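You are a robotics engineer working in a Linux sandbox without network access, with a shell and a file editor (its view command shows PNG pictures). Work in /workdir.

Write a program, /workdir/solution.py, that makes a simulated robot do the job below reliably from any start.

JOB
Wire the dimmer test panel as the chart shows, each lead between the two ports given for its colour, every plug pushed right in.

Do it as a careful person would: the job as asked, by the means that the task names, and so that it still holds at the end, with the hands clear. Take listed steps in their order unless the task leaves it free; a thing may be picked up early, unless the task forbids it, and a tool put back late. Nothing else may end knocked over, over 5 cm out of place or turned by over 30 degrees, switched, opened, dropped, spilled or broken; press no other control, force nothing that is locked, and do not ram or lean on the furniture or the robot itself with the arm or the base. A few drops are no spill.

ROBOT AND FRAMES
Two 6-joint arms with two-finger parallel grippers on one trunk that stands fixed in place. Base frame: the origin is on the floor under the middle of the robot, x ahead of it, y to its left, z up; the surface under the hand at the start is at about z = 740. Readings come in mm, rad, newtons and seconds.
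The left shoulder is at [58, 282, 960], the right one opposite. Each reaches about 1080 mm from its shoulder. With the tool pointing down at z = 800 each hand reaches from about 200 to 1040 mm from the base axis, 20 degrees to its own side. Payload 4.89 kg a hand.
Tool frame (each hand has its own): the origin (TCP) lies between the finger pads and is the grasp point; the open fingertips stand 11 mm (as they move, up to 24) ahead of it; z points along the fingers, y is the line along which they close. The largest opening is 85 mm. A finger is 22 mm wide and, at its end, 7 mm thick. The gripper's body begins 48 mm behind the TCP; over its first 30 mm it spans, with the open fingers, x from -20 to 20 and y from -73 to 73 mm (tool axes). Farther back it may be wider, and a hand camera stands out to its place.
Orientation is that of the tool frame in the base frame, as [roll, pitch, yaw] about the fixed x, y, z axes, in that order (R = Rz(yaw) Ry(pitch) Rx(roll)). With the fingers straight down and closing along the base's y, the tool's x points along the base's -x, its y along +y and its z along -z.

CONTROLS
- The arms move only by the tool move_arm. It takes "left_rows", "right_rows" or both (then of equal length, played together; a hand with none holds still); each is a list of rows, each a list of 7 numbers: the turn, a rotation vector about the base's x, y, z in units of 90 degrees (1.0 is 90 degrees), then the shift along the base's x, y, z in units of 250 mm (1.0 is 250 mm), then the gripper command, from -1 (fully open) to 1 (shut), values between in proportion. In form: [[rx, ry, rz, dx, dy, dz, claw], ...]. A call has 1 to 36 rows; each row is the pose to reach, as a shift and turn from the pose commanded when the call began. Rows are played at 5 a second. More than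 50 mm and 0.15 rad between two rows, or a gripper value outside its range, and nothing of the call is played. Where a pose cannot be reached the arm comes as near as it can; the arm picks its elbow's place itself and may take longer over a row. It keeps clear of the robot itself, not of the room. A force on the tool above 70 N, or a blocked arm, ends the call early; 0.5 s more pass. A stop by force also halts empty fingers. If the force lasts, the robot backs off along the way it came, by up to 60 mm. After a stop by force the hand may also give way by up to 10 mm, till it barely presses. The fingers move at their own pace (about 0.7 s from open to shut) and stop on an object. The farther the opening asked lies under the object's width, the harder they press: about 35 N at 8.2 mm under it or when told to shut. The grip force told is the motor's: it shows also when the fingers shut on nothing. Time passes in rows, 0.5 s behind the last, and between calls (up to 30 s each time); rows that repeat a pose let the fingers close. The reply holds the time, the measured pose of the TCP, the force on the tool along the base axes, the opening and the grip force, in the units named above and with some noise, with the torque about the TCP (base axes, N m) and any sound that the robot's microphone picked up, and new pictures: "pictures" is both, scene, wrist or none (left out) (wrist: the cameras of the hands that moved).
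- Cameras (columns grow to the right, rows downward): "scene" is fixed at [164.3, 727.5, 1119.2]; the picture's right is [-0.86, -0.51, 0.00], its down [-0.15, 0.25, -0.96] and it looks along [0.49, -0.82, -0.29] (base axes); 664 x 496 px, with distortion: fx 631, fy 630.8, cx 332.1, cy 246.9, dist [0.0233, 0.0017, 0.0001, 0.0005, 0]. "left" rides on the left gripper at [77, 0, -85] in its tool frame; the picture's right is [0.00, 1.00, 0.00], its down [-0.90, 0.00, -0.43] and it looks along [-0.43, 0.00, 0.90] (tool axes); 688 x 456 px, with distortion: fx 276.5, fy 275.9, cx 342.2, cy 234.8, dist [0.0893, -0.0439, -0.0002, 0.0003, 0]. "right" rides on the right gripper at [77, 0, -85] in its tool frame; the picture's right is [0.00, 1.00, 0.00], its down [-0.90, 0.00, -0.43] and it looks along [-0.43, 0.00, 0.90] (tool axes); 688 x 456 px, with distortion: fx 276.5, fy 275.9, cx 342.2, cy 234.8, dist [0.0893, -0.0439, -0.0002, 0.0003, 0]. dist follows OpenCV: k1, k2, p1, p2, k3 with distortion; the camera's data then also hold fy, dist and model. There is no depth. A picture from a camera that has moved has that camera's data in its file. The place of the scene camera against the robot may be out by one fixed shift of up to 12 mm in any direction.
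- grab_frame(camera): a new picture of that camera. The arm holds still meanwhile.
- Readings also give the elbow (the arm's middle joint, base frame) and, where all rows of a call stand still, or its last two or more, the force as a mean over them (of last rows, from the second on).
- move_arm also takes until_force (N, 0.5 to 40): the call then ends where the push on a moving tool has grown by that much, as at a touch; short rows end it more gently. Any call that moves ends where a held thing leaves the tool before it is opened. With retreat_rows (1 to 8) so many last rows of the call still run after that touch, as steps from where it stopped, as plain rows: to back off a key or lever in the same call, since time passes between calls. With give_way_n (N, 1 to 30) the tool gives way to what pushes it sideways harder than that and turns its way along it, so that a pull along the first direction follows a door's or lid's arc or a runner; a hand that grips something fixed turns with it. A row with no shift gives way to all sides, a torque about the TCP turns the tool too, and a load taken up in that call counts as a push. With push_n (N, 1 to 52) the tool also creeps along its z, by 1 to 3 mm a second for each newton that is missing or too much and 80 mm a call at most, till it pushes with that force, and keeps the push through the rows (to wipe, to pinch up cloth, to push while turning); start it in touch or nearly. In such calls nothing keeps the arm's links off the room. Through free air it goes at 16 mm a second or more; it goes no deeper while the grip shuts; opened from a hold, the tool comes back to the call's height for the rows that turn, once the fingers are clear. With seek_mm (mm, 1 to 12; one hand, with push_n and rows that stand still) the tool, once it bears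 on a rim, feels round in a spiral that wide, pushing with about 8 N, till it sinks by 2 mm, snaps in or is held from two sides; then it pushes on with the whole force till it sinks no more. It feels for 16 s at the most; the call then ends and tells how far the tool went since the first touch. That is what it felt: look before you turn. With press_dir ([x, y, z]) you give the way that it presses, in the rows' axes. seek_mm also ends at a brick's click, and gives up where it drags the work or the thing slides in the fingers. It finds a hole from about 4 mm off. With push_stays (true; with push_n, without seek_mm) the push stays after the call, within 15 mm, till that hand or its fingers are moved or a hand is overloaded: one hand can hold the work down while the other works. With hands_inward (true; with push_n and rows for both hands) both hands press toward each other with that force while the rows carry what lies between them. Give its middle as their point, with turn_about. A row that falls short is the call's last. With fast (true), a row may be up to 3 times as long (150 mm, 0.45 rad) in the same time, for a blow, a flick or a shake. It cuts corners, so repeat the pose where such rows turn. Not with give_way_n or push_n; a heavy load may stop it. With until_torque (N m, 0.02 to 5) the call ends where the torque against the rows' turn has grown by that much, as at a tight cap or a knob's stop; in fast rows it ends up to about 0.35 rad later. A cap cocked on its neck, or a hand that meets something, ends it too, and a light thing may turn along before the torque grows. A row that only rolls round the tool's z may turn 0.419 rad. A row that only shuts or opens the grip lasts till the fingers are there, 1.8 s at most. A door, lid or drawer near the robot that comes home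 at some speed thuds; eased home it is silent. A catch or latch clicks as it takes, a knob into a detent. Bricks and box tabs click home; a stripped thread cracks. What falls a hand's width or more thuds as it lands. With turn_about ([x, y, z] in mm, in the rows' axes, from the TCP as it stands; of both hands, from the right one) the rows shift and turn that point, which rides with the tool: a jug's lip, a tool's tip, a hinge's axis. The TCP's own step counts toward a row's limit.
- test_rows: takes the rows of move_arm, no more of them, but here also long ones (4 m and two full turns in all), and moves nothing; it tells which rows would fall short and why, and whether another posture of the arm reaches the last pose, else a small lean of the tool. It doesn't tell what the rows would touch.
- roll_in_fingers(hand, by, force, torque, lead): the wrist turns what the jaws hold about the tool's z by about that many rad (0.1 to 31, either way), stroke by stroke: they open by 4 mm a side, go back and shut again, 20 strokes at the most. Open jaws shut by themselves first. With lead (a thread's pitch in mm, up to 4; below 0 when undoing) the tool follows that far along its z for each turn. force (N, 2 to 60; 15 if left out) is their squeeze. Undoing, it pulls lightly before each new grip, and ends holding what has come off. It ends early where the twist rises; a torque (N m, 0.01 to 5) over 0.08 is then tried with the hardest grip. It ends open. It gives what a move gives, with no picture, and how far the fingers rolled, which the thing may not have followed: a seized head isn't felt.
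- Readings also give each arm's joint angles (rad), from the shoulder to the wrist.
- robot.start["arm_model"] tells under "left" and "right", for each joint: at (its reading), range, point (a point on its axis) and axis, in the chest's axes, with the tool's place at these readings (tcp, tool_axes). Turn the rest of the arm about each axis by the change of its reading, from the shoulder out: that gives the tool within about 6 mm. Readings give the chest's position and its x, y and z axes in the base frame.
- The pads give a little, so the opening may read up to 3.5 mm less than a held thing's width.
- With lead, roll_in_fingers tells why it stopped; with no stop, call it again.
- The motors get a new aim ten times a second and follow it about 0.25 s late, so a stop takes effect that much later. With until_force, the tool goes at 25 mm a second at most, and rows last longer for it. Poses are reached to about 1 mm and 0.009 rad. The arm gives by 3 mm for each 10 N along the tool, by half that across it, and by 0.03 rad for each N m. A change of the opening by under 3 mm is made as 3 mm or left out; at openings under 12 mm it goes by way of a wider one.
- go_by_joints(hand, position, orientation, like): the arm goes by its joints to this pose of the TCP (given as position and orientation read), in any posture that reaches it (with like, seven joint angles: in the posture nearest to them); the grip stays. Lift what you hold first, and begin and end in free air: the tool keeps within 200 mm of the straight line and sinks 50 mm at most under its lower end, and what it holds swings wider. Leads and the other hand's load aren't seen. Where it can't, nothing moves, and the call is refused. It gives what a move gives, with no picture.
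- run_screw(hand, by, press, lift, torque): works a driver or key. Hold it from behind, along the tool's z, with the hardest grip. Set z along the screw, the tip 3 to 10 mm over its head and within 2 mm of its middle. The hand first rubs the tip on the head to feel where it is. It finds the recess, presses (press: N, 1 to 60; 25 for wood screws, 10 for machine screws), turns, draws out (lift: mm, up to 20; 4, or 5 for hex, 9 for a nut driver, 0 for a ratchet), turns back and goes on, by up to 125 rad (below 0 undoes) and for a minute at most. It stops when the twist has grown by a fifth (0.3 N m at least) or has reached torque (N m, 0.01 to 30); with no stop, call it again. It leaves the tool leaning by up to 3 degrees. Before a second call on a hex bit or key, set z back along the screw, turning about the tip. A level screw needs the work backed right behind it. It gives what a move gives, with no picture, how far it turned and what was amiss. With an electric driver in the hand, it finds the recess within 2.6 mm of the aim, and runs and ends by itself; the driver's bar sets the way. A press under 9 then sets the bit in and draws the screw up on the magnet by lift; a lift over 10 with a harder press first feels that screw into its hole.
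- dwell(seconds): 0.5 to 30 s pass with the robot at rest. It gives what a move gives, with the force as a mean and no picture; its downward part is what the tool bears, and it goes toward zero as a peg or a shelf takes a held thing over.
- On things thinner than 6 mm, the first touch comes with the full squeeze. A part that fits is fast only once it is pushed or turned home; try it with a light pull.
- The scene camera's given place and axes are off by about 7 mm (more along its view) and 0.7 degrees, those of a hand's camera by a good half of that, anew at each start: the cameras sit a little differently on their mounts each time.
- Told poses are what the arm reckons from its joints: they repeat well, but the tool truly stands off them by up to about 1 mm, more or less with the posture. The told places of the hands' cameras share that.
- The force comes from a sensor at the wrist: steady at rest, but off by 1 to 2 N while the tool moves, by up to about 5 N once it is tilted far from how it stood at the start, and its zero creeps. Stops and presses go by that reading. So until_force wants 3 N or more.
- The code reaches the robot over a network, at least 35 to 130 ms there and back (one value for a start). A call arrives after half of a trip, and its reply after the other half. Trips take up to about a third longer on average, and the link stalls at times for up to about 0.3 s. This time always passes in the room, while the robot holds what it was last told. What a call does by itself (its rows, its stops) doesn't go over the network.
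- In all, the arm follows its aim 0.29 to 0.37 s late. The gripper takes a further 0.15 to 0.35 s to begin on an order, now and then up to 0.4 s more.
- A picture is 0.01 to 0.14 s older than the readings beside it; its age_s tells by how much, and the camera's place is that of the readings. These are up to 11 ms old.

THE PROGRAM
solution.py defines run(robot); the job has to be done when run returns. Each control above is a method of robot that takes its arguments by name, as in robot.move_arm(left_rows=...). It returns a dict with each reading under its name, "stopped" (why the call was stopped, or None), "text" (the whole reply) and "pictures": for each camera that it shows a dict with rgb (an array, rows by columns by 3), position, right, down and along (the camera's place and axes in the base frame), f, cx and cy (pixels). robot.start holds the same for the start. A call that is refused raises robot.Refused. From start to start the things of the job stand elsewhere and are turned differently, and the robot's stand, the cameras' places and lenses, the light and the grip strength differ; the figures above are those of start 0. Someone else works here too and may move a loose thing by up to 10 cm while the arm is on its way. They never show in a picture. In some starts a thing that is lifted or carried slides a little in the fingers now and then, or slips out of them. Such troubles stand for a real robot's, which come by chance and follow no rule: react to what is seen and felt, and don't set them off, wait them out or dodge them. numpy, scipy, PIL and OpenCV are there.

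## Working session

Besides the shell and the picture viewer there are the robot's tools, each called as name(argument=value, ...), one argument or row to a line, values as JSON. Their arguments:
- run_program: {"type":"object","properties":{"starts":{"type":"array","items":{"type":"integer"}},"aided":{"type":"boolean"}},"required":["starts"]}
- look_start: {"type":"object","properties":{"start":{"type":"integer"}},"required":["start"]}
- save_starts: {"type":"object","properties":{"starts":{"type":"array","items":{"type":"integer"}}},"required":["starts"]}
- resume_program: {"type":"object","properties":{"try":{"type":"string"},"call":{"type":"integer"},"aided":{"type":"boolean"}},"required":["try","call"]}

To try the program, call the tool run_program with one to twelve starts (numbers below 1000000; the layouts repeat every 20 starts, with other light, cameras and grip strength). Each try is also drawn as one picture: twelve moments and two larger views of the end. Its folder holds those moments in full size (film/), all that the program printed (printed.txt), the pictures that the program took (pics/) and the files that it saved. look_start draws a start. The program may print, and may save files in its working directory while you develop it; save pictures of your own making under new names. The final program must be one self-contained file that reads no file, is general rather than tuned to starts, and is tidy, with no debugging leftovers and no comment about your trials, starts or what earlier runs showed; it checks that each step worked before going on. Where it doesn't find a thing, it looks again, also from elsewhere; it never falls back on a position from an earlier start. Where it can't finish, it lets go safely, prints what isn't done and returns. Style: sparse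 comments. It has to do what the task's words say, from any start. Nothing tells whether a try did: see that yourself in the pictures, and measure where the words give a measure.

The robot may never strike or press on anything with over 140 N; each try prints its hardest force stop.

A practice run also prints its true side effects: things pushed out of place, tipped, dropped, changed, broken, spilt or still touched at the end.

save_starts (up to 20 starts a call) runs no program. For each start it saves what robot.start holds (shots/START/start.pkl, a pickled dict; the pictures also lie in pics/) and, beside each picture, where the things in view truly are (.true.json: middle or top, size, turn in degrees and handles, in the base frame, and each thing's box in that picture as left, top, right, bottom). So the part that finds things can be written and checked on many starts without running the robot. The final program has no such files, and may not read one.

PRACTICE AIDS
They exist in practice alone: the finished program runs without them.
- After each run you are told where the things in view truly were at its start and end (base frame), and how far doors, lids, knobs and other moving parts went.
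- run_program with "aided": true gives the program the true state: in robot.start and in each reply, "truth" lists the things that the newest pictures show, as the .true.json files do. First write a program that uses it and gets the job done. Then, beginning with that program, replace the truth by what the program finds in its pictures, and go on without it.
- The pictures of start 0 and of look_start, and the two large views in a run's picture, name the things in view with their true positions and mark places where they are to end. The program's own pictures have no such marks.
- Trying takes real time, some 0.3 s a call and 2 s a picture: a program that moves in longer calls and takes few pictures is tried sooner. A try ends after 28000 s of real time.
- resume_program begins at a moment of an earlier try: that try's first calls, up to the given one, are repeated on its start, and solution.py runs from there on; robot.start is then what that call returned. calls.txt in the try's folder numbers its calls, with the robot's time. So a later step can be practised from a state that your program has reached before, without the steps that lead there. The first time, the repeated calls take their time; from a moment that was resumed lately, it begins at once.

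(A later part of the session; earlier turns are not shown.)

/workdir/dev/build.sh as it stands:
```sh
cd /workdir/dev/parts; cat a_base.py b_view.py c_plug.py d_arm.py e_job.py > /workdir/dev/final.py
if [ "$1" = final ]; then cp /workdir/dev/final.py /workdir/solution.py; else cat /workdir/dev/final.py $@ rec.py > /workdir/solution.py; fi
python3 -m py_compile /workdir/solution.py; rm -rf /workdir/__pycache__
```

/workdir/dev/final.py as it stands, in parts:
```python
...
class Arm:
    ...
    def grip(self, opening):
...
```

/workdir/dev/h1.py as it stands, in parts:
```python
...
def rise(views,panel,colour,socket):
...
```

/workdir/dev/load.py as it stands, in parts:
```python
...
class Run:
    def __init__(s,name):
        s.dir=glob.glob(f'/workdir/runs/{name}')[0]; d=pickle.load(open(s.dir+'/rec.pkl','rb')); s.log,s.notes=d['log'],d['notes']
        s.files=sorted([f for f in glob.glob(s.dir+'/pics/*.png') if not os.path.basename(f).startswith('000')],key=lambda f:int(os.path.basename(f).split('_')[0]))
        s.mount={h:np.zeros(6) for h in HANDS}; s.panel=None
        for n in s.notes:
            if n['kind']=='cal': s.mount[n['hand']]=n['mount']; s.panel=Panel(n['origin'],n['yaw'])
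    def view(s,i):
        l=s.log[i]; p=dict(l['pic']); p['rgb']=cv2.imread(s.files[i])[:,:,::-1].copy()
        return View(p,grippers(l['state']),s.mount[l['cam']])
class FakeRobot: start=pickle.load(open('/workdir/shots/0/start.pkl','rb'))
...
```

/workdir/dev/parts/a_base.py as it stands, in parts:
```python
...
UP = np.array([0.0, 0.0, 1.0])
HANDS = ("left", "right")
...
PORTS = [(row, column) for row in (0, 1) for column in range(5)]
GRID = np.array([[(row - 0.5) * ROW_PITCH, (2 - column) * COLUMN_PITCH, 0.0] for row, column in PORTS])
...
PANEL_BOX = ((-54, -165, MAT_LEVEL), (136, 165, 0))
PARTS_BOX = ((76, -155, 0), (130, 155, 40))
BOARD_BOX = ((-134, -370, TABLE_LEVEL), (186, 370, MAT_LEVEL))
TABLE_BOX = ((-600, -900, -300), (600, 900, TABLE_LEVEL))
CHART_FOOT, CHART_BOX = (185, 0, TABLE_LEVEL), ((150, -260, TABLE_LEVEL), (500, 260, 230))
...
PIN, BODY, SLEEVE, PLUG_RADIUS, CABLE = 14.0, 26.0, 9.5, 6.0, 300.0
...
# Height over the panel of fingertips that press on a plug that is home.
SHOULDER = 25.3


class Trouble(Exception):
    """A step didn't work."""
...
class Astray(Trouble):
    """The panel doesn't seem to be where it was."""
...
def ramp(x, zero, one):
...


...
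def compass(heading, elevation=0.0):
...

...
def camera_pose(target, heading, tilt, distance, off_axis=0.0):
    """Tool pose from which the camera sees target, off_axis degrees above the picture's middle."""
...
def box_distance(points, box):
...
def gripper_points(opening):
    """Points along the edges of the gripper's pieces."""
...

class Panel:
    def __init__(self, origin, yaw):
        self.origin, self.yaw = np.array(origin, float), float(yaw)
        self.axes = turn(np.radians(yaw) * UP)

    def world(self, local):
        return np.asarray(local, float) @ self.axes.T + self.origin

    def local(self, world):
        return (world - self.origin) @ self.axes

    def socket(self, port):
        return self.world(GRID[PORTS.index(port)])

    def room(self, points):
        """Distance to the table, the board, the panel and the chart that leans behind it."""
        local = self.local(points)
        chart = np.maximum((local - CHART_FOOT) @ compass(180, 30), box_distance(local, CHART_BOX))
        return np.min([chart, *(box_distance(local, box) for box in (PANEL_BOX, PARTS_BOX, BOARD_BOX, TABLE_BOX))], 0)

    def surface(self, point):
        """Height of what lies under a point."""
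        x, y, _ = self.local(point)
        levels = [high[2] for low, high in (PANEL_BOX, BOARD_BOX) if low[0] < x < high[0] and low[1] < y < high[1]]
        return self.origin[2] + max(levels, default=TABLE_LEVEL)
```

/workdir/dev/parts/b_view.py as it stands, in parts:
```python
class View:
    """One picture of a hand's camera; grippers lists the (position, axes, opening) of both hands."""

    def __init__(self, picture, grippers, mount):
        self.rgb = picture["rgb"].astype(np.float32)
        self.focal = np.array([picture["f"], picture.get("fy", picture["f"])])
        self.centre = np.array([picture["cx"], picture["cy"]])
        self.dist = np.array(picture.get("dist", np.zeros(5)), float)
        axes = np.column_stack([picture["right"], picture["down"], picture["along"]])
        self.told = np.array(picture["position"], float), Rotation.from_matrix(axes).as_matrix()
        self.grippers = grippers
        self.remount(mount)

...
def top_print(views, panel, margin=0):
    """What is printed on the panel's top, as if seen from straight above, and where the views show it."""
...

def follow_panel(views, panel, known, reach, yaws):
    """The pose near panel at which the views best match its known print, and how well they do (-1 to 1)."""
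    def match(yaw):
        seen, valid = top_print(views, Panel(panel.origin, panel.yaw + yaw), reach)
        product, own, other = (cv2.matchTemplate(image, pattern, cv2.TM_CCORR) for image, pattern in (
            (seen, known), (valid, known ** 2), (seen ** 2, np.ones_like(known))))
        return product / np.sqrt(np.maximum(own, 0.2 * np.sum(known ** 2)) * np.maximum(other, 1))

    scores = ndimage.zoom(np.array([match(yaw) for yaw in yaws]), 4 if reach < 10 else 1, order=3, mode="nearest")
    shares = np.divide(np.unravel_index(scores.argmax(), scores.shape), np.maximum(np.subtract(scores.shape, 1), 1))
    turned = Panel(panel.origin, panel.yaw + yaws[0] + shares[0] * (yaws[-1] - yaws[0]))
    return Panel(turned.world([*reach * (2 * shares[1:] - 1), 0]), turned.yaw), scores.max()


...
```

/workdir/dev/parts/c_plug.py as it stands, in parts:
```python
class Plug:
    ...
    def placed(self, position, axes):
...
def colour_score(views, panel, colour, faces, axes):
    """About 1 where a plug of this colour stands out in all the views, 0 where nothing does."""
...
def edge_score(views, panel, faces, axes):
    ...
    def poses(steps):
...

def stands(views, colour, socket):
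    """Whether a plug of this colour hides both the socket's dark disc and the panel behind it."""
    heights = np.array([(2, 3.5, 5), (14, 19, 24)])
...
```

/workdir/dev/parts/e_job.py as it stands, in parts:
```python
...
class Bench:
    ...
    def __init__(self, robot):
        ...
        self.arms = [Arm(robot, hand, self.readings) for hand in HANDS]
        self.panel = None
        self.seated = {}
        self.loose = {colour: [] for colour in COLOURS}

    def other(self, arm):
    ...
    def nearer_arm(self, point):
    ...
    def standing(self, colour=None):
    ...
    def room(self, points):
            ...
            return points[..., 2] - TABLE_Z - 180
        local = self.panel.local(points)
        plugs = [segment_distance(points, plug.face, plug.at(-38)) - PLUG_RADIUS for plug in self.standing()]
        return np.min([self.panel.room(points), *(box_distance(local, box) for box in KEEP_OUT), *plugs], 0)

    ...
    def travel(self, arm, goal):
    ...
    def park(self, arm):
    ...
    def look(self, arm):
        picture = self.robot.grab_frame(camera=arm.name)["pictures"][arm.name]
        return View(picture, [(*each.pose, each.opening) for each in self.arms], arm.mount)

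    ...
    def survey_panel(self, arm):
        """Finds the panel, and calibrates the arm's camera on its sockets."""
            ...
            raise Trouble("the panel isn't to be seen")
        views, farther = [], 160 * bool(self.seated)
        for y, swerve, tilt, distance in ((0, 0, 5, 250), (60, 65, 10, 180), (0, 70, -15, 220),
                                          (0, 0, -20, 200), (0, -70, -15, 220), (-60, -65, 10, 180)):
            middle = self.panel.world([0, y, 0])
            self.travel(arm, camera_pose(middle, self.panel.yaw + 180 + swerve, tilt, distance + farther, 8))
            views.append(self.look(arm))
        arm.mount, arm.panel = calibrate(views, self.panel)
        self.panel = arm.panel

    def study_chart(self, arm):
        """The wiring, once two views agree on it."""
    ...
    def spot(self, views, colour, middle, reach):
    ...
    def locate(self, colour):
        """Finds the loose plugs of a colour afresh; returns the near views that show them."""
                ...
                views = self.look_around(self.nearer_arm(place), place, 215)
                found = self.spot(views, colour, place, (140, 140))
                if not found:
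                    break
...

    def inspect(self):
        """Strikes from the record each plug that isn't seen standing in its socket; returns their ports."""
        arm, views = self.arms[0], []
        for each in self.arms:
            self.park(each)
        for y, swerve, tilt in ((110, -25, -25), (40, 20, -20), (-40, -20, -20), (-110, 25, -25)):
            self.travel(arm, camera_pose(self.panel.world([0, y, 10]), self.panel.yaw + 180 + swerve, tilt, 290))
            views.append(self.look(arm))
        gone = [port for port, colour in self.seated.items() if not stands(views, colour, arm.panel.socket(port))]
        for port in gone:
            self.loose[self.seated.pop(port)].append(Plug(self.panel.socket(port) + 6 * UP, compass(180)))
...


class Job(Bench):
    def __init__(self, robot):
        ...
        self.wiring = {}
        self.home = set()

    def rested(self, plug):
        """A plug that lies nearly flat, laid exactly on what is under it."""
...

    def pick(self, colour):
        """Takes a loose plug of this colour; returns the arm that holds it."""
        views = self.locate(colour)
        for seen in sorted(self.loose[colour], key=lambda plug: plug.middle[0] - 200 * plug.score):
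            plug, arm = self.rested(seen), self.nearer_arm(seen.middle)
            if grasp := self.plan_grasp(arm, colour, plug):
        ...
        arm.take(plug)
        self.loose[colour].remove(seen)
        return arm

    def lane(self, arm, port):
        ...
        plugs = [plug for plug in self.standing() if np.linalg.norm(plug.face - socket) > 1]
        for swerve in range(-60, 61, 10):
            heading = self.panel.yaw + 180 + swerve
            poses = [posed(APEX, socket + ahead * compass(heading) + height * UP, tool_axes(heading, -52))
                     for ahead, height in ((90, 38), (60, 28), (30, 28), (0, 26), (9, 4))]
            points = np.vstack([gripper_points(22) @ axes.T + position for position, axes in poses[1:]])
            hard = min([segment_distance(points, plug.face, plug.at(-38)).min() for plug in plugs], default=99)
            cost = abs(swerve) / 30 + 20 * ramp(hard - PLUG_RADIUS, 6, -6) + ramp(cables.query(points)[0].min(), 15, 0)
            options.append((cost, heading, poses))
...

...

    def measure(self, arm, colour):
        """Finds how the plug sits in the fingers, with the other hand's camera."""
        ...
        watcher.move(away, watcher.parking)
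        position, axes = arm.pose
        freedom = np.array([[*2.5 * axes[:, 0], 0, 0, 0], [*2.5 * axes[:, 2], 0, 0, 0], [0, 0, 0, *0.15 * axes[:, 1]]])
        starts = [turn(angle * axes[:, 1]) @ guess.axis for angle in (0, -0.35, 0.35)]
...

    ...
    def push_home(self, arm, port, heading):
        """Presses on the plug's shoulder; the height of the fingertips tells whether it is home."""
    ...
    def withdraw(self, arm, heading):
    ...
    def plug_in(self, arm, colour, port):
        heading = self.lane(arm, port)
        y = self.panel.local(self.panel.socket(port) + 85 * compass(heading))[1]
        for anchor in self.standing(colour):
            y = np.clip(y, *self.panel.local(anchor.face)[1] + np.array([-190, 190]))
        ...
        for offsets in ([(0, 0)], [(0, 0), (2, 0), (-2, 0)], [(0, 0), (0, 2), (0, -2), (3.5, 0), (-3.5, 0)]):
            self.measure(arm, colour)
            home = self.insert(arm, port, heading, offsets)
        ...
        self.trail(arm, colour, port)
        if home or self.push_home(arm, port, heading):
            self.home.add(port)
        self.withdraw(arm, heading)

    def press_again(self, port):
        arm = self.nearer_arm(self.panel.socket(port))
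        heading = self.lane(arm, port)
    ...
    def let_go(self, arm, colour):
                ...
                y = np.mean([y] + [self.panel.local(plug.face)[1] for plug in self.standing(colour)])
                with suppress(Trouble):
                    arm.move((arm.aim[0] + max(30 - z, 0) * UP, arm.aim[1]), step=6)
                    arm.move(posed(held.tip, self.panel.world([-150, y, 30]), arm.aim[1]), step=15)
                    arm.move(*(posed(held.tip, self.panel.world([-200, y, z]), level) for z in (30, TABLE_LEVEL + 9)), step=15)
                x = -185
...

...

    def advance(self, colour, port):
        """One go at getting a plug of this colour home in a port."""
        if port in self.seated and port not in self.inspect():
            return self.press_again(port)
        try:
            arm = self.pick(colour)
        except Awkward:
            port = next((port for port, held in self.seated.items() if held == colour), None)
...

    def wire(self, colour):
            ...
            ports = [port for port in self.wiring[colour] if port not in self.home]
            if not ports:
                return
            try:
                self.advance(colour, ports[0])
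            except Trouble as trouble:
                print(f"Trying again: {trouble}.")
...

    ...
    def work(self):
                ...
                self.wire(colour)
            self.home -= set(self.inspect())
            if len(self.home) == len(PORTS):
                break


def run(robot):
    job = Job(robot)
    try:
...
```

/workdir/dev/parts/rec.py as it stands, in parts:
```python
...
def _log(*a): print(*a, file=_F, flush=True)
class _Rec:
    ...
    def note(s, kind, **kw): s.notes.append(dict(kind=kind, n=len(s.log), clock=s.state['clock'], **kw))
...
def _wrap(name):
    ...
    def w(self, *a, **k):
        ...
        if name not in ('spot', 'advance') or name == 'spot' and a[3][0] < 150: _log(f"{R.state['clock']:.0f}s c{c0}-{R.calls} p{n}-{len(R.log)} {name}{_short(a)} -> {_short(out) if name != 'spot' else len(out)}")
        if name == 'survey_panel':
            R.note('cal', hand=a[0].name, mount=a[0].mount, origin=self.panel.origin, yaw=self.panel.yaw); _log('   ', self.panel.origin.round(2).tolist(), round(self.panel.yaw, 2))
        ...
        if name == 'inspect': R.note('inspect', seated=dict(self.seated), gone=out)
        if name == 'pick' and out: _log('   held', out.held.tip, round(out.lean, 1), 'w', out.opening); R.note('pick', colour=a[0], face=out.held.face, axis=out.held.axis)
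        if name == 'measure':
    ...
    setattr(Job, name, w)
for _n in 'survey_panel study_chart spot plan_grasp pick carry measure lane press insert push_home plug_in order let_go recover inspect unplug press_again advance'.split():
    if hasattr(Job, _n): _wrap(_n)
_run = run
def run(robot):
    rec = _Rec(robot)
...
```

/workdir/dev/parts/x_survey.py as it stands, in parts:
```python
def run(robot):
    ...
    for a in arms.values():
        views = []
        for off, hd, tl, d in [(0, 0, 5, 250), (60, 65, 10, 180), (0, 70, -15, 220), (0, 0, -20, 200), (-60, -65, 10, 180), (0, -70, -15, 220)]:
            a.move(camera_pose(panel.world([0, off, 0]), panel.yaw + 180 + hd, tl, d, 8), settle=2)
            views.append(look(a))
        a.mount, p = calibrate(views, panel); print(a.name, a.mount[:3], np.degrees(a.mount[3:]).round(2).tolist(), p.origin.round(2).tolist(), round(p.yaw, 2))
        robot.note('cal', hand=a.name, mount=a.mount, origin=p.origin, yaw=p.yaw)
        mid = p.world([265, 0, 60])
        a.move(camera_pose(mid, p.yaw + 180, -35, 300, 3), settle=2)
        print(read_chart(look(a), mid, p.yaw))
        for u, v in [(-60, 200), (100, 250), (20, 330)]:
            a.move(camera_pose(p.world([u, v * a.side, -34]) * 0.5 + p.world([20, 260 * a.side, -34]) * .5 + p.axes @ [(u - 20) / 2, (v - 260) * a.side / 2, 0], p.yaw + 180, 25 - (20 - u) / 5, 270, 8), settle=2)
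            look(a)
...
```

```bash
cd /workdir/dev; cp -r parts parts_v9; python3 - <<'E'
import re
def edit(f,*pairs):
    s=open('parts/'+f).read()
    for a,b in pairs:
        assert s.count(a)==1,(f,a,s.count(a)); s=s.replace(a,b)
    open('parts/'+f,'w').write(s)
edit('a_base.py',
('''class Panel:
    def __init__(self, origin, yaw):
        self.origin, self.yaw = np.array(origin, float), float(yaw)
''','''class Panel:
    """The panel's pose; board is its first one, by which the things around it are placed."""

    def __init__(self, origin, yaw, board=None):
        self.origin, self.yaw, self.board = np.array(origin, float), float(yaw), board or self
'''),
('''        local = self.local(points)
        chart = np.maximum((local - CHART_FOOT) @ compass(180, 30), box_distance(local, CHART_BOX))
        return np.min([chart, *(box_distance(local, box) for box in (PANEL_BOX, PARTS_BOX, BOARD_BOX, TABLE_BOX))], 0)
''','''        local, around = self.local(points), self.board.local(points)
        chart = np.maximum((around - CHART_FOOT) @ compass(180, 30), box_distance(around, CHART_BOX))
        return np.min([chart, box_distance(local, PANEL_BOX), box_distance(local, PARTS_BOX),
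                       box_distance(around, BOARD_BOX), box_distance(around, TABLE_BOX)], 0)
'''),
('''        x, y, _ = self.local(point)
        levels = [high[2] for low, high in (PANEL_BOX, BOARD_BOX) if low[0] < x < high[0] and low[1] < y < high[1]]
''','''        levels = [high[2] for frame, (low, high) in ((self, PANEL_BOX), (self.board, BOARD_BOX))
                  if np.all((frame.local(point) > low)[:2] & (frame.local(point) < high)[:2])]
'''),
('''SHOULDER = 25.3
''','''SHOULDER = 25.3
# Seconds after which nothing new is begun.
PATIENCE = 4000.0
'''))
edit('b_view.py',
('''    """One picture of a hand's camera; grippers lists the (position, axes, opening) of both hands."""

    def __init__(self, picture, grippers, mount):
''','''    """One picture of a hand's camera; grippers lists the (position, axes, opening) of both hands."""

    def __init__(self, picture, grippers, mount, panel):
'''),
('''        self.grippers = grippers
''','''        self.grippers, self.panel = grippers, panel
'''),
('''def follow_panel(views, panel, known, reach, yaws):
    """The pose near panel at which the views best match its known print, and how well they do (-1 to 1)."""
''','''def follow_panel(views, panel, known, reach=5, yaws=(-1.5, -0.75, 0, 0.75, 1.5)):
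    """The pose near panel at which the views best match its known print, and how well they do (-1 to 1)."""
'''),
('turned.yaw), scores.max()','turned.yaw, panel.board), scores.max()'))
edit('c_plug.py',
('''def stands(views, colour, socket):''','''def rise(views, colour, port):
    """How far a plug stands above home in a port, and how plain it is to see there."""
    heights = np.arange(-3, 8.1, 0.25)
    axes, scores, plain = np.tile(-UP, (len(heights), 1)), 0.0, []
    for view in views:
        faces = view.panel.socket(port) + heights[:, None] * UP
        painted = colour_score([view], view.panel, colour, faces, axes)
        scores = scores + 0.4 * painted + edge_score([view], view.panel, faces, axes)
        plain.append(painted.max())
    return heights[np.argmax(scores)], max(plain)


def stands(views, colour, socket):'''))
edit('e_job.py',
('''        self.panel = None
        self.seated = {}
''','''        self.panel = self.print = None
        self.panel_checked = False
        self.seated = {}
'''),
('''        local = self.panel.local(points)
        plugs = [segment''','''        local = self.panel.board.local(points)
        plugs = [segment'''),
('for each in self.arms], arm.mount)','for each in self.arms], arm.mount, arm.panel)'),
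('''        views, farther = [], 160 * bool(self.seated)
''','''        views = []
'''),
('tilt, distance + farther, 8))','tilt, distance, 8))'),
('''        self.panel = arm.panel

''','''        self.panel, self.print = arm.panel, top_print(views, arm.panel)[0]

    def check_panel(self, views, place):
        """Makes sure that a place on the panel is where it was, if the views show enough of the panel."""
        panel = views[0].panel
        if not self.panel_checked and top_print(views, panel)[1].mean() > 0.4:
            seen, score = follow_panel(views, panel, self.print)
            if score < 0.38 or np.linalg.norm(seen.world(place) - panel.world(place)) > 2.5:
                raise Astray("the panel seems to have moved")

    def refind_panel(self, arm):
        """Finds the panel by its print, since plugs may hide its sockets."""
        self.park(self.other(arm))
        panel = self.panel
        for distance, reach, yaws in ((460, 140, np.arange(-44, 45, 2)), (340, 5, np.arange(-2, 2.1, 0.5))):
            views = []
            for y, tilt in ((50, -5), (0, -20), (-50, -5)):
                self.travel(arm, camera_pose(panel.world([0, y, 0]), panel.yaw + 180, tilt, distance, -5))
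                views.append(self.look(arm))
            panel, score = follow_panel(views, panel, self.print, reach, yaws)
            if score < 0.3:
                raise Trouble("the panel isn't to be seen")
        if np.linalg.norm(panel.world(GRID) - arm.panel.world(GRID), axis=1).max() > 0.8:
            self.panel = arm.panel = panel

'''),
('''                found = self.spot(views, colour, place, (140, 140))
''','''                self.check_panel(views, (0, 0, 0))
                found = self.spot(views, colour, place, (140, 140))
'''),
('''        arm, views = self.arms[0], []
        for each in self.arms:
            self.park(each)
        for y, swerve, tilt in ((110, -25, -25), (40, 20, -20), (-40, -20, -20), (-110, 25, -25)):
            self.travel(arm, camera_pose(self.panel.world([0, y, 10]), self.panel.yaw + 180 + swerve, tilt, 290))
            views.append(self.look(arm))
        gone = [port for port, colour in self.seated.items() if not stands(views, colour, arm.panel.socket(port))]
''','''        views = []
        for arm in self.arms:
            self.park(self.other(arm))
            arm.grip(85)
            for y, swerve, tilt in ((90, 0, -20), (110, 55, -38), (100, 25, -40), (10, 25, -40), (-80, 25, -40)):
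                middle = self.panel.world([0, y * arm.side, 15])
                with suppress(Trouble):
                    self.travel(arm, camera_pose(middle, self.panel.yaw + 180 - swerve * arm.side, tilt, 250, -4))
                    views.append(self.look(arm))
        gone = [port for port, colour in self.seated.items() if rise(views, colour, port)[1] < 0.5]
'''),
('''        """Takes a loose plug of this colour; returns the arm that holds it."""
        views = self.locate(colour)
        for seen in sorted(self.loose[colour], key=lambda plug: plug.middle[0] - 200 * plug.score):
''','''        """Takes a loose plug of this colour; returns the arm that holds it and the side to which its lead curls."""
        views = self.locate(colour)
        for seen in sorted(self.loose[colour], key=lambda plug: -plug.score - 0.1 * self.curl(colour, plug)
                           * self.nearer_arm(plug.middle).side):
'''),
('''        self.loose[colour].remove(seen)
        return arm
''','''        curl = self.curl(colour, seen)
        self.loose[colour].remove(seen)
        return arm, curl
'''),
('''    def pick(self, colour):''','''    def curl(self, colour, plug):
        """A lead keeps its U shape: 1 if it will bend to the left once this plug is upright, -1 if to the right."""
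        return np.sign(sum((other.middle - plug.middle) @ np.cross(plug.axis, UP) for other in self.loose[colour]))

    def pick(self, colour):'''),
('''        for swerve in range(-60, 61, 10):
''','''        shape = np.vstack([gripper_points(12), gripper_points(22), np.linspace((-5, 0, 12), (19, 0, 42), 6)])
        for swerve in range(-80, 81, 10):
'''),
('''            points = np.vstack([gripper_points(22) @ axes.T + position for position, axes in poses[1:]])
''','''            points = np.vstack([shape @ axes.T + position for position, axes in poses])
'''),
('''((90, 38), (60, 28), (30, 28), (0, 26), (9, 4))]''','''((90, 38), (65, 28), (45, 28), (25, 28), (0, 26), (9, 4))]'''),
('''20 * ramp(hard - PLUG_RADIUS, 6, -6)''','''20 * ramp(hard - PLUG_RADIUS, 10, -6)'''),
('''    def measure(self, arm, colour):''','''    def measure(self, arm, colour, port):'''),
('''        position, axes = arm.pose
        freedom =''','''        self.check_panel([view], GRID[PORTS.index(port)])
        position, axes = arm.pose
        freedom ='''),
('self.measure(arm, colour)','self.measure(arm, colour, port)'),
('''        if home or self.push_home(arm, port, heading):
            self.home.add(port)
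        self.withdraw(arm, heading)

    def press_again''','''        self.panel_checked = False
        self.withdraw(arm, heading)
        self.look(arm)
        if home or len(self.standing(colour)) == 2:
            self.home.add(port)
            if not home:
                self.later.append(port)
            return
        if self.push_home(arm, port, heading):
            self.home.add(port)
        self.withdraw(arm, heading)
        self.look(arm)

    def press_again'''),
('''        self.withdraw(arm, heading)

    def let_go''','''        self.withdraw(arm, heading)
        self.look(arm)

    def let_go'''),
('''        self.home = set()
''','''        self.home = set()
        self.later = []
'''),
('''    def advance(self, colour, port):
        """One go at getting a plug of this colour home in a port."""
        if port in self.seated and port not in self.inspect():
            return self.press_again(port)
        try:
            arm = self.pick(colour)
''','''    def advance(self, colour, ports):
        """One go at getting a plug of this colour home in one of these ports."""
        port = ports[0]
        if port in self.seated and port not in self.inspect():
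            return self.press_again(port)
        try:
            arm, curl = self.pick(colour)
            port = max(ports, key=lambda port: curl * port[1])
'''),
('''            if not ports:
                return
            try:
                self.advance(colour, ports[0])
''','''            if not ports or self.readings["clock"] > PATIENCE:
                return
            try:
                self.advance(colour, sorted(ports, key=lambda port: port not in self.seated))
'''),
('''                    with suppress(Trouble):
                        for arm in self.arms:
                            self.survey_panel(arm)
''','''                    self.panel_checked = True
                    for arm in self.arms:
                        with suppress(Trouble):
                            self.refind_panel(arm)
'''),
('''            self.home -= set(self.inspect())
''','''            self.home -= set(self.inspect())
            for port in self.later:
                self.press_again(port)
            if self.later:
                self.inspect()
            break
'''))
edit('rec.py',
("if name == 'pick' and out: _log('   held', out.held.tip, round(out.lean, 1), 'w', out.opening); R.note('pick', colour=a[0], face=out.held.face, axis=out.held.axis)",
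 "if name == 'pick' and out: _log('   held', out[0].held.tip, round(out[0].lean, 1), 'w', out[0].opening); R.note('pick', colour=a[0], face=out[0].held.face, axis=out[0].held.axis)\n        if name in ('plug_in', 'press_again'): R.note(name, port=a[-1])"),
("'survey_panel study_chart","'survey_panel refind_panel study_chart"),
("if name == 'survey_panel':","if name in ('survey_panel', 'refind_panel'):"),
("_run = run\n","PATIENCE = 1300\n_run = run\n"))
s=open('load.py').read()
s=s.replace("s.mount={h:np.zeros(6) for h in HANDS}; s.panel=None","s.mount={h:np.zeros(6) for h in HANDS}; s.panel=None; s.panels={}")
s=s.replace("s.panel=Panel(n['origin'],n['yaw'])","s.panel=Panel(n['origin'],n['yaw']); s.panels.setdefault(n['hand'],s.panel)")
s=s.replace("s.mount[l['cam']])","s.mount[l['cam']],s.panels.get(l['cam']))")
open('load.py','w').write(s)
E
cat mock.py | cut -c1-220
```

```text
import sys,pickle,os
os.makedirs('/tmp/m'+sys.argv[1],exist_ok=True); os.chdir('/tmp/m'+sys.argv[1])
exec(open('/workdir/solution.py').read())
seed=int(sys.argv[1]); P=float(sys.argv[2]); rng=np.random.default_rng(seed)
PAN=Panel((598,3,785),0) if seed%2==0 else Panel((648,-47,785),0)
class Mock:
    class Refused(Exception): pass
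    def __init__(s):
        s.start=pickle.load(open('/workdir/shots/0/start.pkl','rb')); s.st={k:v for k,v in s.start.items() if k.startswith(('left','right','clock'))}
        s.arm={h:Arm(s,h,s.st) for h in HANDS}; s.aim={h:s.arm[h].pose for h in HANDS}
    def grab_frame(s,camera): return dict(pictures={camera:s.start['pictures'][camera]})
    def move_arm(s,**kw):
        (k,rows),=kw.items(); h=k[:-5]; a=s.arm[h]; p0,R0=s.aim[h]; prev=(p0,R0); j=a.joints; assert len(rows)<=36; text=''; stop=None
        for r in rows:
            pose=(p0+np.array(r[3:6])*250,turn(np.array(r[:3])*np.pi/2)@R0)
            assert np.linalg.norm(pose[0]-prev[0])<=50 and np.linalg.norm(turn_between(prev[1],pose[1]))<=.15,(np.linalg.norm(pose[0]-prev[0]),np.linalg.norm(turn_between(prev[1],pose[1])))
            jj=a.solve(pose,j)
            if jj is None: _log('!!! NO IK',h,pose[0],swing_twist(pose[1]))
            else:
                j=jj
                if JOB.panel:
                    m=JOB.margins(pose,a.opening,JOB.cables())[0]; l=JOB.room(a.links(j)).min()
                    if (m<-1 and not sys._getframe(3).f_code.co_name in('push_home','grip','release') and not sys._getframe(4).f_code.co_name in('press','push_home')) or l<50: _log('!!! CLOSE',h,pose[0],round(m),round(l)
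            prev=pose
        s.aim[h]=pose; p=pose[0].copy(); f=0; me=JOB.arms[HANDS.index(h)]
        w=(1-r[6])*42.5
        if w<1: w=12.2 if rng.random()>P/2 else 0
        if me.held and s.st[h+'_grip_width']<14 and r[6]==1: w=12.2 if rng.random()>P/25 and s.st[h+'_grip_width']>1 else 0
        if sys._getframe(4).f_code.co_name=='press':
            if me.held:
                z=(p+pose[1]@me.held.tip)[2]-785; floor=-14 if RIM[0]==0 else 0
                if z<-12 and floor<0 and rng.random()>P: text='heard: snap'
            else: z=(p+pose[1]@APEX)[2]-785; floor=25.3 if RIM[1]==0 else 10
            if z<floor: f=(floor-z)/.43; p[2]+=floor-z
        else: RIM[:]=rng.random(2)<[P*2,P]
        s.st.update({h+'_position':p.round(1).tolist(),h+'_orientation':Rotation.from_matrix(pose[1]).as_euler('xyz').tolist(),h+'_joint angles':np.insert(j,2,0).tolist(),h+'_grip_width':w,h+'_grasp_force':35*(w<13),h+'_
        return dict(s.st,stopped=stop,text=text)
RIM=[0,0]
find_panel=lambda v:PAN
calibrate=lambda v,p:(np.zeros(6),PAN)
read_chart=lambda *a:{'black': [(0, 1), (1, 0)], 'red': [(0, 0), (1, 2)], 'blue': [(0, 4), (1, 3)], 'yellow': [(0, 2), (1, 4)], 'white': [(0, 3), (1, 1)]}
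H={'black':(-96,-52,205),'white':(4,48,205),'yellow':(104,148,205),'red':(-56,-12,-205),'blue':(64,108,-205)}
def find_plugs(views,panel,colour,middle,reach,seated):
    if JOB.standing(colour) or (colour in TOUCHED):
        if rng.random()<P: return []
        c=PAN.local(JOB.loose[colour][0].middle if JOB.loose[colour] else middle)[:2]+rng.normal(0,15,2); el=rng.uniform(0,70); ax=compass(np.degrees(np.arctan2(c[1]*.5,c[0]))+rng.normal(0,30),-el)
        w=PAN.world([*c,0]); w[2]=PAN.surface(w)+max(6*np.cos(np.radians(el)),14*np.sin(np.radians(el))+1); return [Plug(w,ax,1)]
    a,b,y=H[colour]
    if reach[0]<150: TOUCHED.add(colour)
    return [p for p in [Plug(PAN.world([x,y,-28]),[0,-np.sign(y),0],1) for x in (a,b)] if (np.abs(p.middle-middle)[:2]<reach).all()]
TOUCHED=set()
fit_plug=lambda views,panel,colour,g,*a,**k:Plug(g.face,g.axis,1 if rng.random()>P/3 else 0) if not k.get('held') else Plug(*(lambda a:(a.held.placed(*a.pose).face,a.held.placed(*a.pose).axis))([a for a in JOB.arms if a.
stands=lambda *a:rng.random()>P/8
_init=Job.__init__
def init(s,r):
    global JOB; JOB=s; _init(s,r)
Job.__init__=init
run(Mock())
```

```bash
cd /workdir/dev; python3 - <<'E'
s=open('mock.py').read()
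s=s.replace("stands=lambda *a:rng.random()>P/8\n","""rise=lambda *a:(3.0*(rng.random()<P/4),1.0*(rng.random()>P/8))
top_print=lambda *a:(None,np.ones(1))
follow_panel=lambda v,p,*a:(p,1.0*(rng.random()>P/8))
""")
open('mock.py','w').write(s)
E
sh build.sh; (timeout 500 python3 mock.py 0 0 & timeout 500 python3 mock.py 1 0; wait); for s in 0 1; do grep -E "!!!|TROUBLE|lane|plan_grasp|Error|inspect|real time" /tmp/m$s/log.txt | cut -d' ' -f4- | cut -c1-100 | sed -e 's/\[.*\]//' | tr '\n' ';'; echo; grep -c '!!!' /tmp/m$s/log.txt; done
```

```text
All leads are wired as the chart shows.
All leads are wired as the chart shows.
plan_grasp(right,red, h90 t90 s1.00) -> (0,50,9.5,26);lane(right,(0,0)) -> 180.0;plan_grasp(right,red, h141 t74 s1.00) -> (0,50,7.5,26);lane(right,(1,2)) -> 180.0;plan_grasp(left,yellow, h-90 t90 s1.00) -> (0,50,9.5,26);lane(left,(1,4)) -> 180.0;plan_grasp(left,yellow, h-160 t90 s1.00) -> None;pick(yellow) TROUBLE the yellow plug can't be taken as it lies;lane(right,(1,4)) -> 180.0;lane(right,(1,4)) -> 180.0;plan_grasp(right,yellow, h-109 t21 s1.00) -> (30,50,7.5,26);lane(right,(0,2)) -> 180.0;plan_grasp(right,blue, h90 t90 s1.00) -> (0,50,9.5,26);lane(right,(1,3)) -> 190.0;plan_grasp(right,blue, h-152 t46 s1.00) -> (0,50,7.5,26);lane(right,(0,4)) -> 180.0;plan_grasp(left,white, h-90 t90 s1.00) -> (0,50,9.5,26);lane(left,(0,3)) -> 180.0;plan_grasp(left,white, h153 t37 s1.00) -> (0,50,7.5,26);lane(left,(1,1)) -> 180.0;plan_grasp(left,black, h-90 t90 s1.00) -> (0,50,9.5,26);lane(left,(0,1)) -> 180.0;plan_grasp(left,black, h152 t36 s1.00) -> (-15,50,7.5,26);lane(left,(1,0)) -> 100.0;left ));left ));left ));left ));inspect() -> ();cpu 25;
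4
plan_grasp(right,red, h90 t90 s1.00) -> (0,50,9.5,26);lane(right,(0,0)) -> 180.0;plan_grasp(right,red, h-150 t76 s1.00) -> None;pick(red) TROUBLE the red plug can't be taken as it lies;lane(left,(0,0)) -> 180.0;lane(left,(0,0)) -> 180.0;plan_grasp(left,red, h98 t70 s1.00) -> (-15,56,7.5,26);lane(left,(1,2)) -> 180.0;plan_grasp(left,yellow, h-90 t90 s1.00) -> (0,50,9.5,26);lane(left,(1,4)) -> 180.0;plan_grasp(right,yellow, h156 t75 s1.00) -> None;pick(yellow) TROUBLE the yellow plug can't be taken as it lies;lane(right,(1,4)) -> 180.0;lane(right,(1,4)) -> 180.0;plan_grasp(right,yellow, h-104 t72 s1.00) -> (0,50,7.5,26);lane(right,(0,2)) -> 180.0;plan_grasp(right,blue, h90 t90 s1.00) -> (0,50,9.5,26);lane(right,(1,3)) -> 190.0;plan_grasp(right,blue, h-104 t81 s1.00) -> None;pick(blue) TROUBLE the blue plug can't be taken as it lies;lane(right,(1,3)) -> 190.0;lane(right,(1,3)) -> 190.0;plan_grasp(right,blue, h-74 t69 s1.00) -> (0,50,7.5,26);lane(right,(0,4)) -> 180.0;plan_grasp(left,white, h-90 t90 s1.00) -> (0,50,9.5,26);lane(left,(0,3)) -> 180.0;plan_grasp(left,white, h107 t34 s1.00) -> (-15,50,7.5,26);lane(left,(1,1)) -> 180.0;plan_grasp(left,black, h-90 t90 s1.00) -> (0,50,9.5,26);lane(left,(0,1)) -> 180.0;plan_grasp(left,black, h85 t54 s1.00) -> (-15,50,7.5,26);lane(left,(1,0)) -> 100.0;inspect() -> ();cpu 29;
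0
```

```bash
grep -B2 -A2 '!!!' /tmp/m0/log.txt | cut -c1-150
```

```text
   held [19.3  0.  41. ] 50.0 w 12.2
664s c357-357 p85-85 lane(left,(1,0)) -> 100.0
!!! NO IK left [452.3 232.8 859. ] (np.float64(-178.77576502826028), array([0.5, 0.7, 0. ]))
!!! NO IK left [448.1 234.7 857.7] (np.float64(-176.75624485276424), array([0.5, 0.7, 0. ]))
!!! NO IK left [443.9 236.5 856.3] (np.float64(-174.7367246772682), array([0.6, 0.8, 0. ]))
!!! NO IK left [458.9 236.5 838.8] (np.float64(-174.73672467726823), array([0.6, 0.8, 0. ]))
669s c357-358 p85-85 carry(left,black,[490.  214.7 785. ]) -> None
679s c358-362 p85-86 measure(left,black,(1,0)) -> None
```

```bash
cd /workdir/dev; python3 - <<'E'
s=open('parts/e_job.py').read()
a="        y = self.panel.local(self.panel.socket(port) + 85 * compass(heading))[1]\n"
assert a in s
s=s.replace(a,"        y = np.clip(self.panel.local(self.panel.socket(port) + 85 * compass(heading))[1], -150, 150)\n")
open('parts/e_job.py','w').write(s)
E
sh build.sh; (timeout 500 python3 mock.py 0 0 & timeout 500 python3 mock.py 2 0.15; wait); grep -c '!!!' /tmp/m[02]/log.txt; grep -A12 Traceback /tmp/m2/log.txt; grep -c refind /tmp/m2/log.txt
```

```text
All leads are wired as the chart shows.
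Trying again: the plug has slipped out of the right hand.
Trying again: the yellow plug isn't to be seen in the fingers.
All leads are wired as the chart shows.
/tmp/m0/log.txt:0
/tmp/m2/log.txt:0
0
```

run_program(
  starts=[3,10,17,19],
  aided=true,
)

```text
start 3: the program ran to its end; ended at 829 s after 388 calls; force stops 0; side effects: none; picture: runs/012_start3/film.png
truly, at the start (base frame, mm): black test lead middle [574.0, 257.0, 754.0]; black test plug middle [552.0, 164.0, 757.0], turned 171.0 degrees; black test plug middle [596.0, 164.0, 757.0], turned 4.0 degrees; red test lead middle [614.0, -351.0, 754.0]; red test plug middle [592.0, -258.0, 757.0], turned 15.0 degrees; red test plug middle [636.0, -258.0, 757.0], turned 168.0 degrees; yellow test lead middle [774.0, 257.0, 754.0]; yellow test plug middle [752.0, 164.0, 757.0], turned 173.0 degrees; yellow test plug middle [796.0, 164.0, 757.0], turned 6.0 degrees; blue test lead middle [734.0, -351.0, 754.0]; blue test plug middle [712.0, -258.0, 757.0], turned 14.0 degrees; blue test plug middle [756.0, -258.0, 757.0], turned 16.0 degrees; white test lead middle [674.0, 257.0, 754.0]; white test plug middle [652.0, 164.0, 757.0], turned 171.0 degrees; white test plug middle [696.0, 164.0, 757.0], turned 4.0 degrees; dimmer test panel middle [689.0, -47.0, 788.0], turned -90.0 degrees
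truly, at the end (base frame, mm): black test lead middle [664.0, 40.0, 879.0]; black test plug middle [671.0, 81.0, 791.0], turned -103.0 degrees; black test plug middle [625.0, 17.0, 791.0], turned 2.0 degrees; red test lead middle [674.0, 24.0, 869.0]; red test plug middle [671.0, -47.0, 791.0], turned -156.0 degrees; red test plug middle [625.0, 81.0, 791.0], turned -180.0 degrees; yellow test lead middle [677.0, -102.0, 865.0]; yellow test plug middle [625.0, -47.0, 791.0], turned -17.0 degrees; yellow test plug middle [671.0, -175.0, 791.0], turned 5.0 degrees; blue test lead middle [679.0, -158.0, 868.0]; blue test plug middle [625.0, -175.0, 791.0], turned -155.0 degrees; blue test plug middle [671.0, -111.0, 791.0], turned -167.0 degrees; white test lead middle [665.0, -50.0, 874.0]; white test plug middle [671.0, 17.0, 791.0], turned -23.0 degrees; white test plug middle [625.0, -111.0, 791.0], turned 1.0 degrees; blue t-shirt middle [653.0, 484.0, 786.0], its own corners (two of the hem, then the upper outer ends) [[611.0, 386.0, 742.0], [629.0, 418.0, 741.0], [692.0, 387.0, 770.0], [679.0, 388.0, 744.0]], the middle of its top edge [674.0, 543.0, 819.0], 12% lying open
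Not wired: white.

start 10: the program ran to its end; ended at 908 s after 436 calls; force stops 0; side effects: none; picture: runs/012_start10/film.png
truly, at the start (base frame, mm): black test lead middle [524.0, 307.0, 754.0]; black test plug middle [502.0, 214.0, 757.0], turned 171.0 degrees; black test plug middle [546.0, 214.0, 757.0], turned 4.0 degrees; red test lead middle [564.0, -301.0, 754.0]; red test plug middle [542.0, -208.0, 757.0], turned 15.0 degrees; red test plug middle [586.0, -208.0, 757.0], turned 168.0 degrees; yellow test lead middle [724.0, 307.0, 754.0]; yellow test plug middle [702.0, 214.0, 757.0], turned 173.0 degrees; yellow test plug middle [746.0, 214.0, 757.0], turned 6.0 degrees; blue test lead middle [684.0, -301.0, 754.0]; blue test plug middle [662.0, -208.0, 757.0], turned 14.0 degrees; blue test plug middle [706.0, -208.0, 757.0], turned 16.0 degrees; white test lead middle [624.0, 307.0, 754.0]; white test plug middle [602.0, 214.0, 757.0], turned 171.0 degrees; white test plug middle [646.0, 214.0, 757.0], turned 4.0 degrees; dimmer test panel middle [639.0, 3.0, 788.0], turned -90.0 degrees
truly, at the end (base frame, mm): black test lead middle [613.0, 91.0, 879.0]; black test plug middle [621.0, 131.0, 791.0], turned -100.0 degrees; black test plug middle [575.0, 67.0, 791.0], turned 2.0 degrees; red test lead middle [622.0, 72.0, 871.0]; red test plug middle [621.0, 3.0, 791.0], turned -158.0 degrees; red test plug middle [575.0, 131.0, 791.0], turned 174.0 degrees; yellow test lead middle [627.0, -52.0, 865.0]; yellow test plug middle [575.0, 3.0, 791.0], turned -18.0 degrees; yellow test plug middle [621.0, -125.0, 791.0], turned 3.0 degrees; blue test lead middle [628.0, -108.0, 869.0]; blue test plug middle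 [575.0, -125.0, 791.0], turned -159.0 degrees; blue test plug middle [621.0, -61.0, 791.0], turned -172.0 degrees; white test lead middle [619.0, -2.0, 872.0]; white test plug middle [621.0, 67.0, 791.0], turned -21.0 degrees; white test plug middle [575.0, -61.0, 791.0], turned 1.0 degrees; blue t-shirt middle [603.0, 534.0, 786.0], its own corners (two of the hem, then the upper outer ends) [[561.0, 436.0, 742.0], [579.0, 468.0, 741.0], [642.0, 437.0, 770.0], [629.0, 438.0, 744.0]], the middle of its top edge [624.0, 593.0, 819.0], 12% lying open
Not wired: white.

start 17: the program ran to its end; ended at 1011 s after 488 calls; force stops 0; side effects: none; picture: runs/012_start17/film.png
truly, at the start (base frame, mm): black test lead middle [524.0, 307.0, 754.0]; black test plug middle [502.0, 214.0, 757.0], turned 171.0 degrees; black test plug middle [546.0, 214.0, 757.0], turned 4.0 degrees; red test lead middle [564.0, -301.0, 754.0]; red test plug middle [542.0, -208.0, 757.0], turned 15.0 degrees; red test plug middle [586.0, -208.0, 757.0], turned 168.0 degrees; yellow test lead middle [724.0, 307.0, 754.0]; yellow test plug middle [702.0, 214.0, 757.0], turned 173.0 degrees; yellow test plug middle [746.0, 214.0, 757.0], turned 6.0 degrees; blue test lead middle [684.0, -301.0, 754.0]; blue test plug middle [662.0, -208.0, 757.0], turned 14.0 degrees; blue test plug middle [706.0, -208.0, 757.0], turned 16.0 degrees; white test lead middle [624.0, 307.0, 754.0]; white test plug middle [602.0, 214.0, 757.0], turned 171.0 degrees; white test plug middle [646.0, 214.0, 757.0], turned 4.0 degrees; blue t-shirt middle [603.0, 534.0, 786.0], its own corners (two of the hem, then the upper outer ends) [[561.0, 436.0, 742.0], [579.0, 468.0, 741.0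], [642.0, 437.0, 770.0], [629.0, 438.0, 744.0]], the middle of its top edge [624.0, 593.0, 819.0], 12% lying open
truly, at the end (base frame, mm): black test lead middle [614.0, 90.0, 879.0]; black test plug middle [621.0, 131.0, 791.0], turned -102.0 degrees; black test plug middle [575.0, 67.0, 791.0], turned 4.0 degrees; red test lead middle [619.0, 70.0, 872.0]; red test plug middle [621.0, 3.0, 791.0], turned -158.0 degrees; red test plug middle [575.0, 131.0, 791.0], turned 178.0 degrees; yellow test lead middle [630.0, -51.0, 861.0]; yellow test plug middle [575.0, 3.0, 791.0], turned 22.0 degrees; yellow test plug middle [621.0, -125.0, 791.0], turned 34.0 degrees; blue test lead middle [630.0, -109.0, 866.0]; blue test plug middle [575.0, -125.0, 791.0], turned -156.0 degrees; blue test plug middle [621.0, -61.0, 791.0], turned -171.0 degrees; white test lead middle [617.0, 0.0, 873.0]; white test plug middle [621.0, 67.0, 791.0], turned -22.0 degrees; white test plug middle [575.0, -61.0, 791.0], turned 4.0 degrees; blue t-shirt middle [603.0, 534.0, 786.0], its own corners (two of the hem, then the upper outer ends) [[561.0, 436.0, 742.0], [579.0, 468.0, 741.0], [642.0, 437.0, 770.0], [629.0, 438.0, 744.0]], the middle of its top edge [624.0, 593.0, 819.0], 12% lying open
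Trying again: the panel seems to have moved.
Not wired: white.

start 19: the program ran to its end; ended at 1008 s after 492 calls; force stops 0; side effects: none; picture: runs/012_start19/film.png
truly, at the start (base frame, mm): black test lead middle [524.0, 307.0, 754.0]; black test plug middle [502.0, 214.0, 757.0], turned 171.0 degrees; black test plug middle [546.0, 214.0, 757.0], turned 4.0 degrees; red test lead middle [564.0, -301.0, 754.0]; red test plug middle [542.0, -208.0, 757.0], turned 15.0 degrees; red test plug middle [586.0, -208.0, 757.0], turned 168.0 degrees; yellow test lead middle [724.0, 307.0, 754.0]; yellow test plug middle [702.0, 214.0, 757.0], turned 173.0 degrees; yellow test plug middle [746.0, 214.0, 757.0], turned 6.0 degrees; blue test lead middle [684.0, -301.0, 754.0]; blue test plug middle [662.0, -208.0, 757.0], turned 14.0 degrees; blue test plug middle [706.0, -208.0, 757.0], turned 16.0 degrees; white test lead middle [624.0, 307.0, 754.0]; white test plug middle [602.0, 214.0, 757.0], turned 171.0 degrees; white test plug middle [646.0, 214.0, 757.0], turned 4.0 degrees; dimmer test panel middle [639.0, 3.0, 788.0], turned -90.0 degrees
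truly, at the end (base frame, mm): black test lead middle [605.0, 100.0, 886.0]; black test plug middle [618.0, 133.0, 803.0], turned -23.0 degrees; black test plug middle [575.0, 66.0, 791.0], turned 3.0 degrees; red test lead middle [620.0, 71.0, 871.0]; red test plug middle [621.0, 3.0, 791.0], turned -156.0 degrees; red test plug middle [575.0, 130.0, 791.0], turned -179.0 degrees; yellow test lead middle [633.0, -51.0, 856.0]; yellow test plug middle [575.0, 2.0, 791.0], turned -17.0 degrees; yellow test plug middle [621.0, -126.0, 791.0], turned 2.0 degrees; blue test lead middle [659.0, -105.0, 840.0]; blue test plug middle [574.0, -128.0, 793.0], turned -108.0 degrees; blue test plug middle [621.0, -61.0, 791.0], turned -174.0 degrees; white test lead middle [618.0, -2.0, 872.0]; white test plug middle [621.0, 66.0, 791.0], turned -21.0 degrees; white test plug middle [575.0, -62.0, 791.0], turned 1.0 degrees; blue t-shirt middle [603.0, 534.0, 786.0], its own corners (two of the hem, then the upper outer ends) [[561.0, 436.0, 742.0], [579.0, 468.0, 741.0], [642.0, 437.0, 770.0], [629.0, 438.0, 744.0]], the middle of its top edge [624.0, 593.0, 819.0], 12% lying open
Not wired: white.
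```

```bash
cd /workdir/dev; cat > sm.py <<'E'
import re,sys,glob
for r in sorted(glob.glob('/workdir/runs/'+sys.argv[1])):
    print('==',r.split('/')[-1]); seq=[]; presses=[]; verbose=len(sys.argv)>2
    for l in open(r+'/log.txt'):
        m=re.match(r'\s+p \[([-\d.]+), ([-\d.]+), ([-\d.]+)\] \[([-\d.]+), ([-\d.]+), ([-\d.]+)\]',l)
        if m: seq.append(f"{float(m[3])-800:.1f}/{float(m[6]):.0f}")
        if 'snap' in l: seq.append('SNAP')
        m=re.search(r'press\(.*\) -> \((.*)\)',l)
        if m: presses.append(m[1])
        m=re.search(r'^(\d+s c[\d-]+).* (insert|push_home)\((\w+),(\(\d,\d\)).* -> (\w+)',l)
        if m:
            if verbose or m[5]!='True' or m[2]!='insert': print(m[1],m[2][:4],m[3][0],m[4],m[5][0],presses[-1:],' '.join(seq[-5:]))
            seq=[]; presses=[]
        elif re.search(r'TROUBLE|stop\]|thud|inspect|refind|unplug|reseat|Error|real time',l) and not re.search(r' (advance|plug_in)\(',l): print(l.rstrip()[:150])
E
python3 sm.py '012*'
```

```text
== 012_start10
368s c159-170 inse r (0,2) F ['-9.8,21.6'] 22.5/3 18.4/7 17.0/15 16.0/19 15.9/20
439s c191-201 inse r (1,3) F ['-10.5,21.8'] 23.1/2 18.5/6 16.9/15 16.4/18 15.4/19
   [stop] 448.9 stopped in row 2 (right hand): the held thing left the tool; the commanded pose is now the measured one
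462s c204-214 push r (1,3) T ['25.9,27.0'] 39.6/4 39.3/17 SNAP 35.3/17 35.2/26
842s c373-395 p83-93 inspect() -> ((0,3))
871s c398-409 push l (0,2) T ['25.2,28.1'] 39.8/18 SNAP 35.6/20 35.4/27 35.4/29
901s c411-433 p94-104 inspect() -> ()
real time 2316 cpu 59
== 012_start17
277s c121-125 p38-39 measure(left,yellow,(1,4)) TROUBLE the panel seems to have moved
321s c136-148 p39-45 refind_panel(left) -> None
344s c148-161 p45-51 refind_panel(right) -> None
687s c309-318 inse l (0,3) F ['-9.2,21.6'] 20.9/8 17.1/12 15.9/21 15.1/23 15.0/24
   [stop] 697.4 stopped in row 2 (left hand): the held thing left the tool; the commanded pose is now the measured one
712s c321-332 push l (0,3) T ['24.3,27.3'] 39.9/18 SNAP 35.3/19 35.1/27 35.1/29
772s c351-360 inse l (1,1) F ['-8.8,21.4'] 21.5/9 20.7/10 17.1/16 16.0/21 15.2/24
945s c425-447 p100-110 inspect() -> ((0,3))
974s c450-461 push l (1,1) T ['24.3,27.3'] 39.3/17 SNAP 35.2/20 35.0/28 35.0/30
1004s c463-485 p111-121 inspect() -> ()
real time 2580 cpu 80
== 012_start19
301s c125-140 inse l (1,4) F ['-14.7,23.1'] 11.3/20 10.9/20 10.0/20 8.9/20 8.9/23
327s c143-154 push l (1,4) T ['25.8,28.4'] 39.7/15 SNAP 35.4/18 35.3/24 35.2/28
469s c205-220 inse r (1,3) F ['-15.7,21.1'] 14.5/20 SNAP 11.4/16 10.1/20 8.9/20
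   [stop] 479.4 stopped in row 2 (right hand): the held thing left the tool; the commanded pose is now the measured one
493s c223-233 push r (1,3) T ['25.5,26.3'] 42.3/-1 36.3/-1 34.9/10 34.6/22 34.5/26
553s c252-261 inse r (0,4) F ['-12.4,22.2'] 19.9/2 15.8/7 SNAP 11.5/10 11.2/21
632s c283-295 inse l (0,3) F ['-15.4,21.7'] 12.1/15 SNAP 9.9/17 9.8/20 9.2/21
656s c298-309 push l (0,3) T ['25.8,27.5'] 37.2/0 35.6/10 35.3/22 35.2/26 35.1/28
795s c360-373 inse l (0,1) F ['-14.9,21.3'] 13.3/20 12.7/20 11.3/20 10.9/21 9.5/21
820s c376-387 push l (0,1) T ['25.9,27.9'] 39.6/19 SNAP 35.4/18 35.3/26 35.2/28
882s c406-415 inse l (1,0) F ['-10.0,21.7'] 24.6/-1 22.9/3 18.7/7 16.6/16 16.0/20
917s c418-440 p86-96 inspect() -> ((0,3))
937s c442-450 push r (0,4) F ['20.4,-0.8'] 42.2/-1 36.8/-1 29.5/-1
968s c456-465 push l (1,0) F ['22.1,14.2'] 43.5/-1 36.9/-1 36.4/10 31.5/13
1001s c467-489 p98-108 inspect() -> ()
real time 2710 cpu 60
== 012_start3
822s c363-385 p85-95 inspect() -> ((0,3))
real time 2047 cpu 58
```

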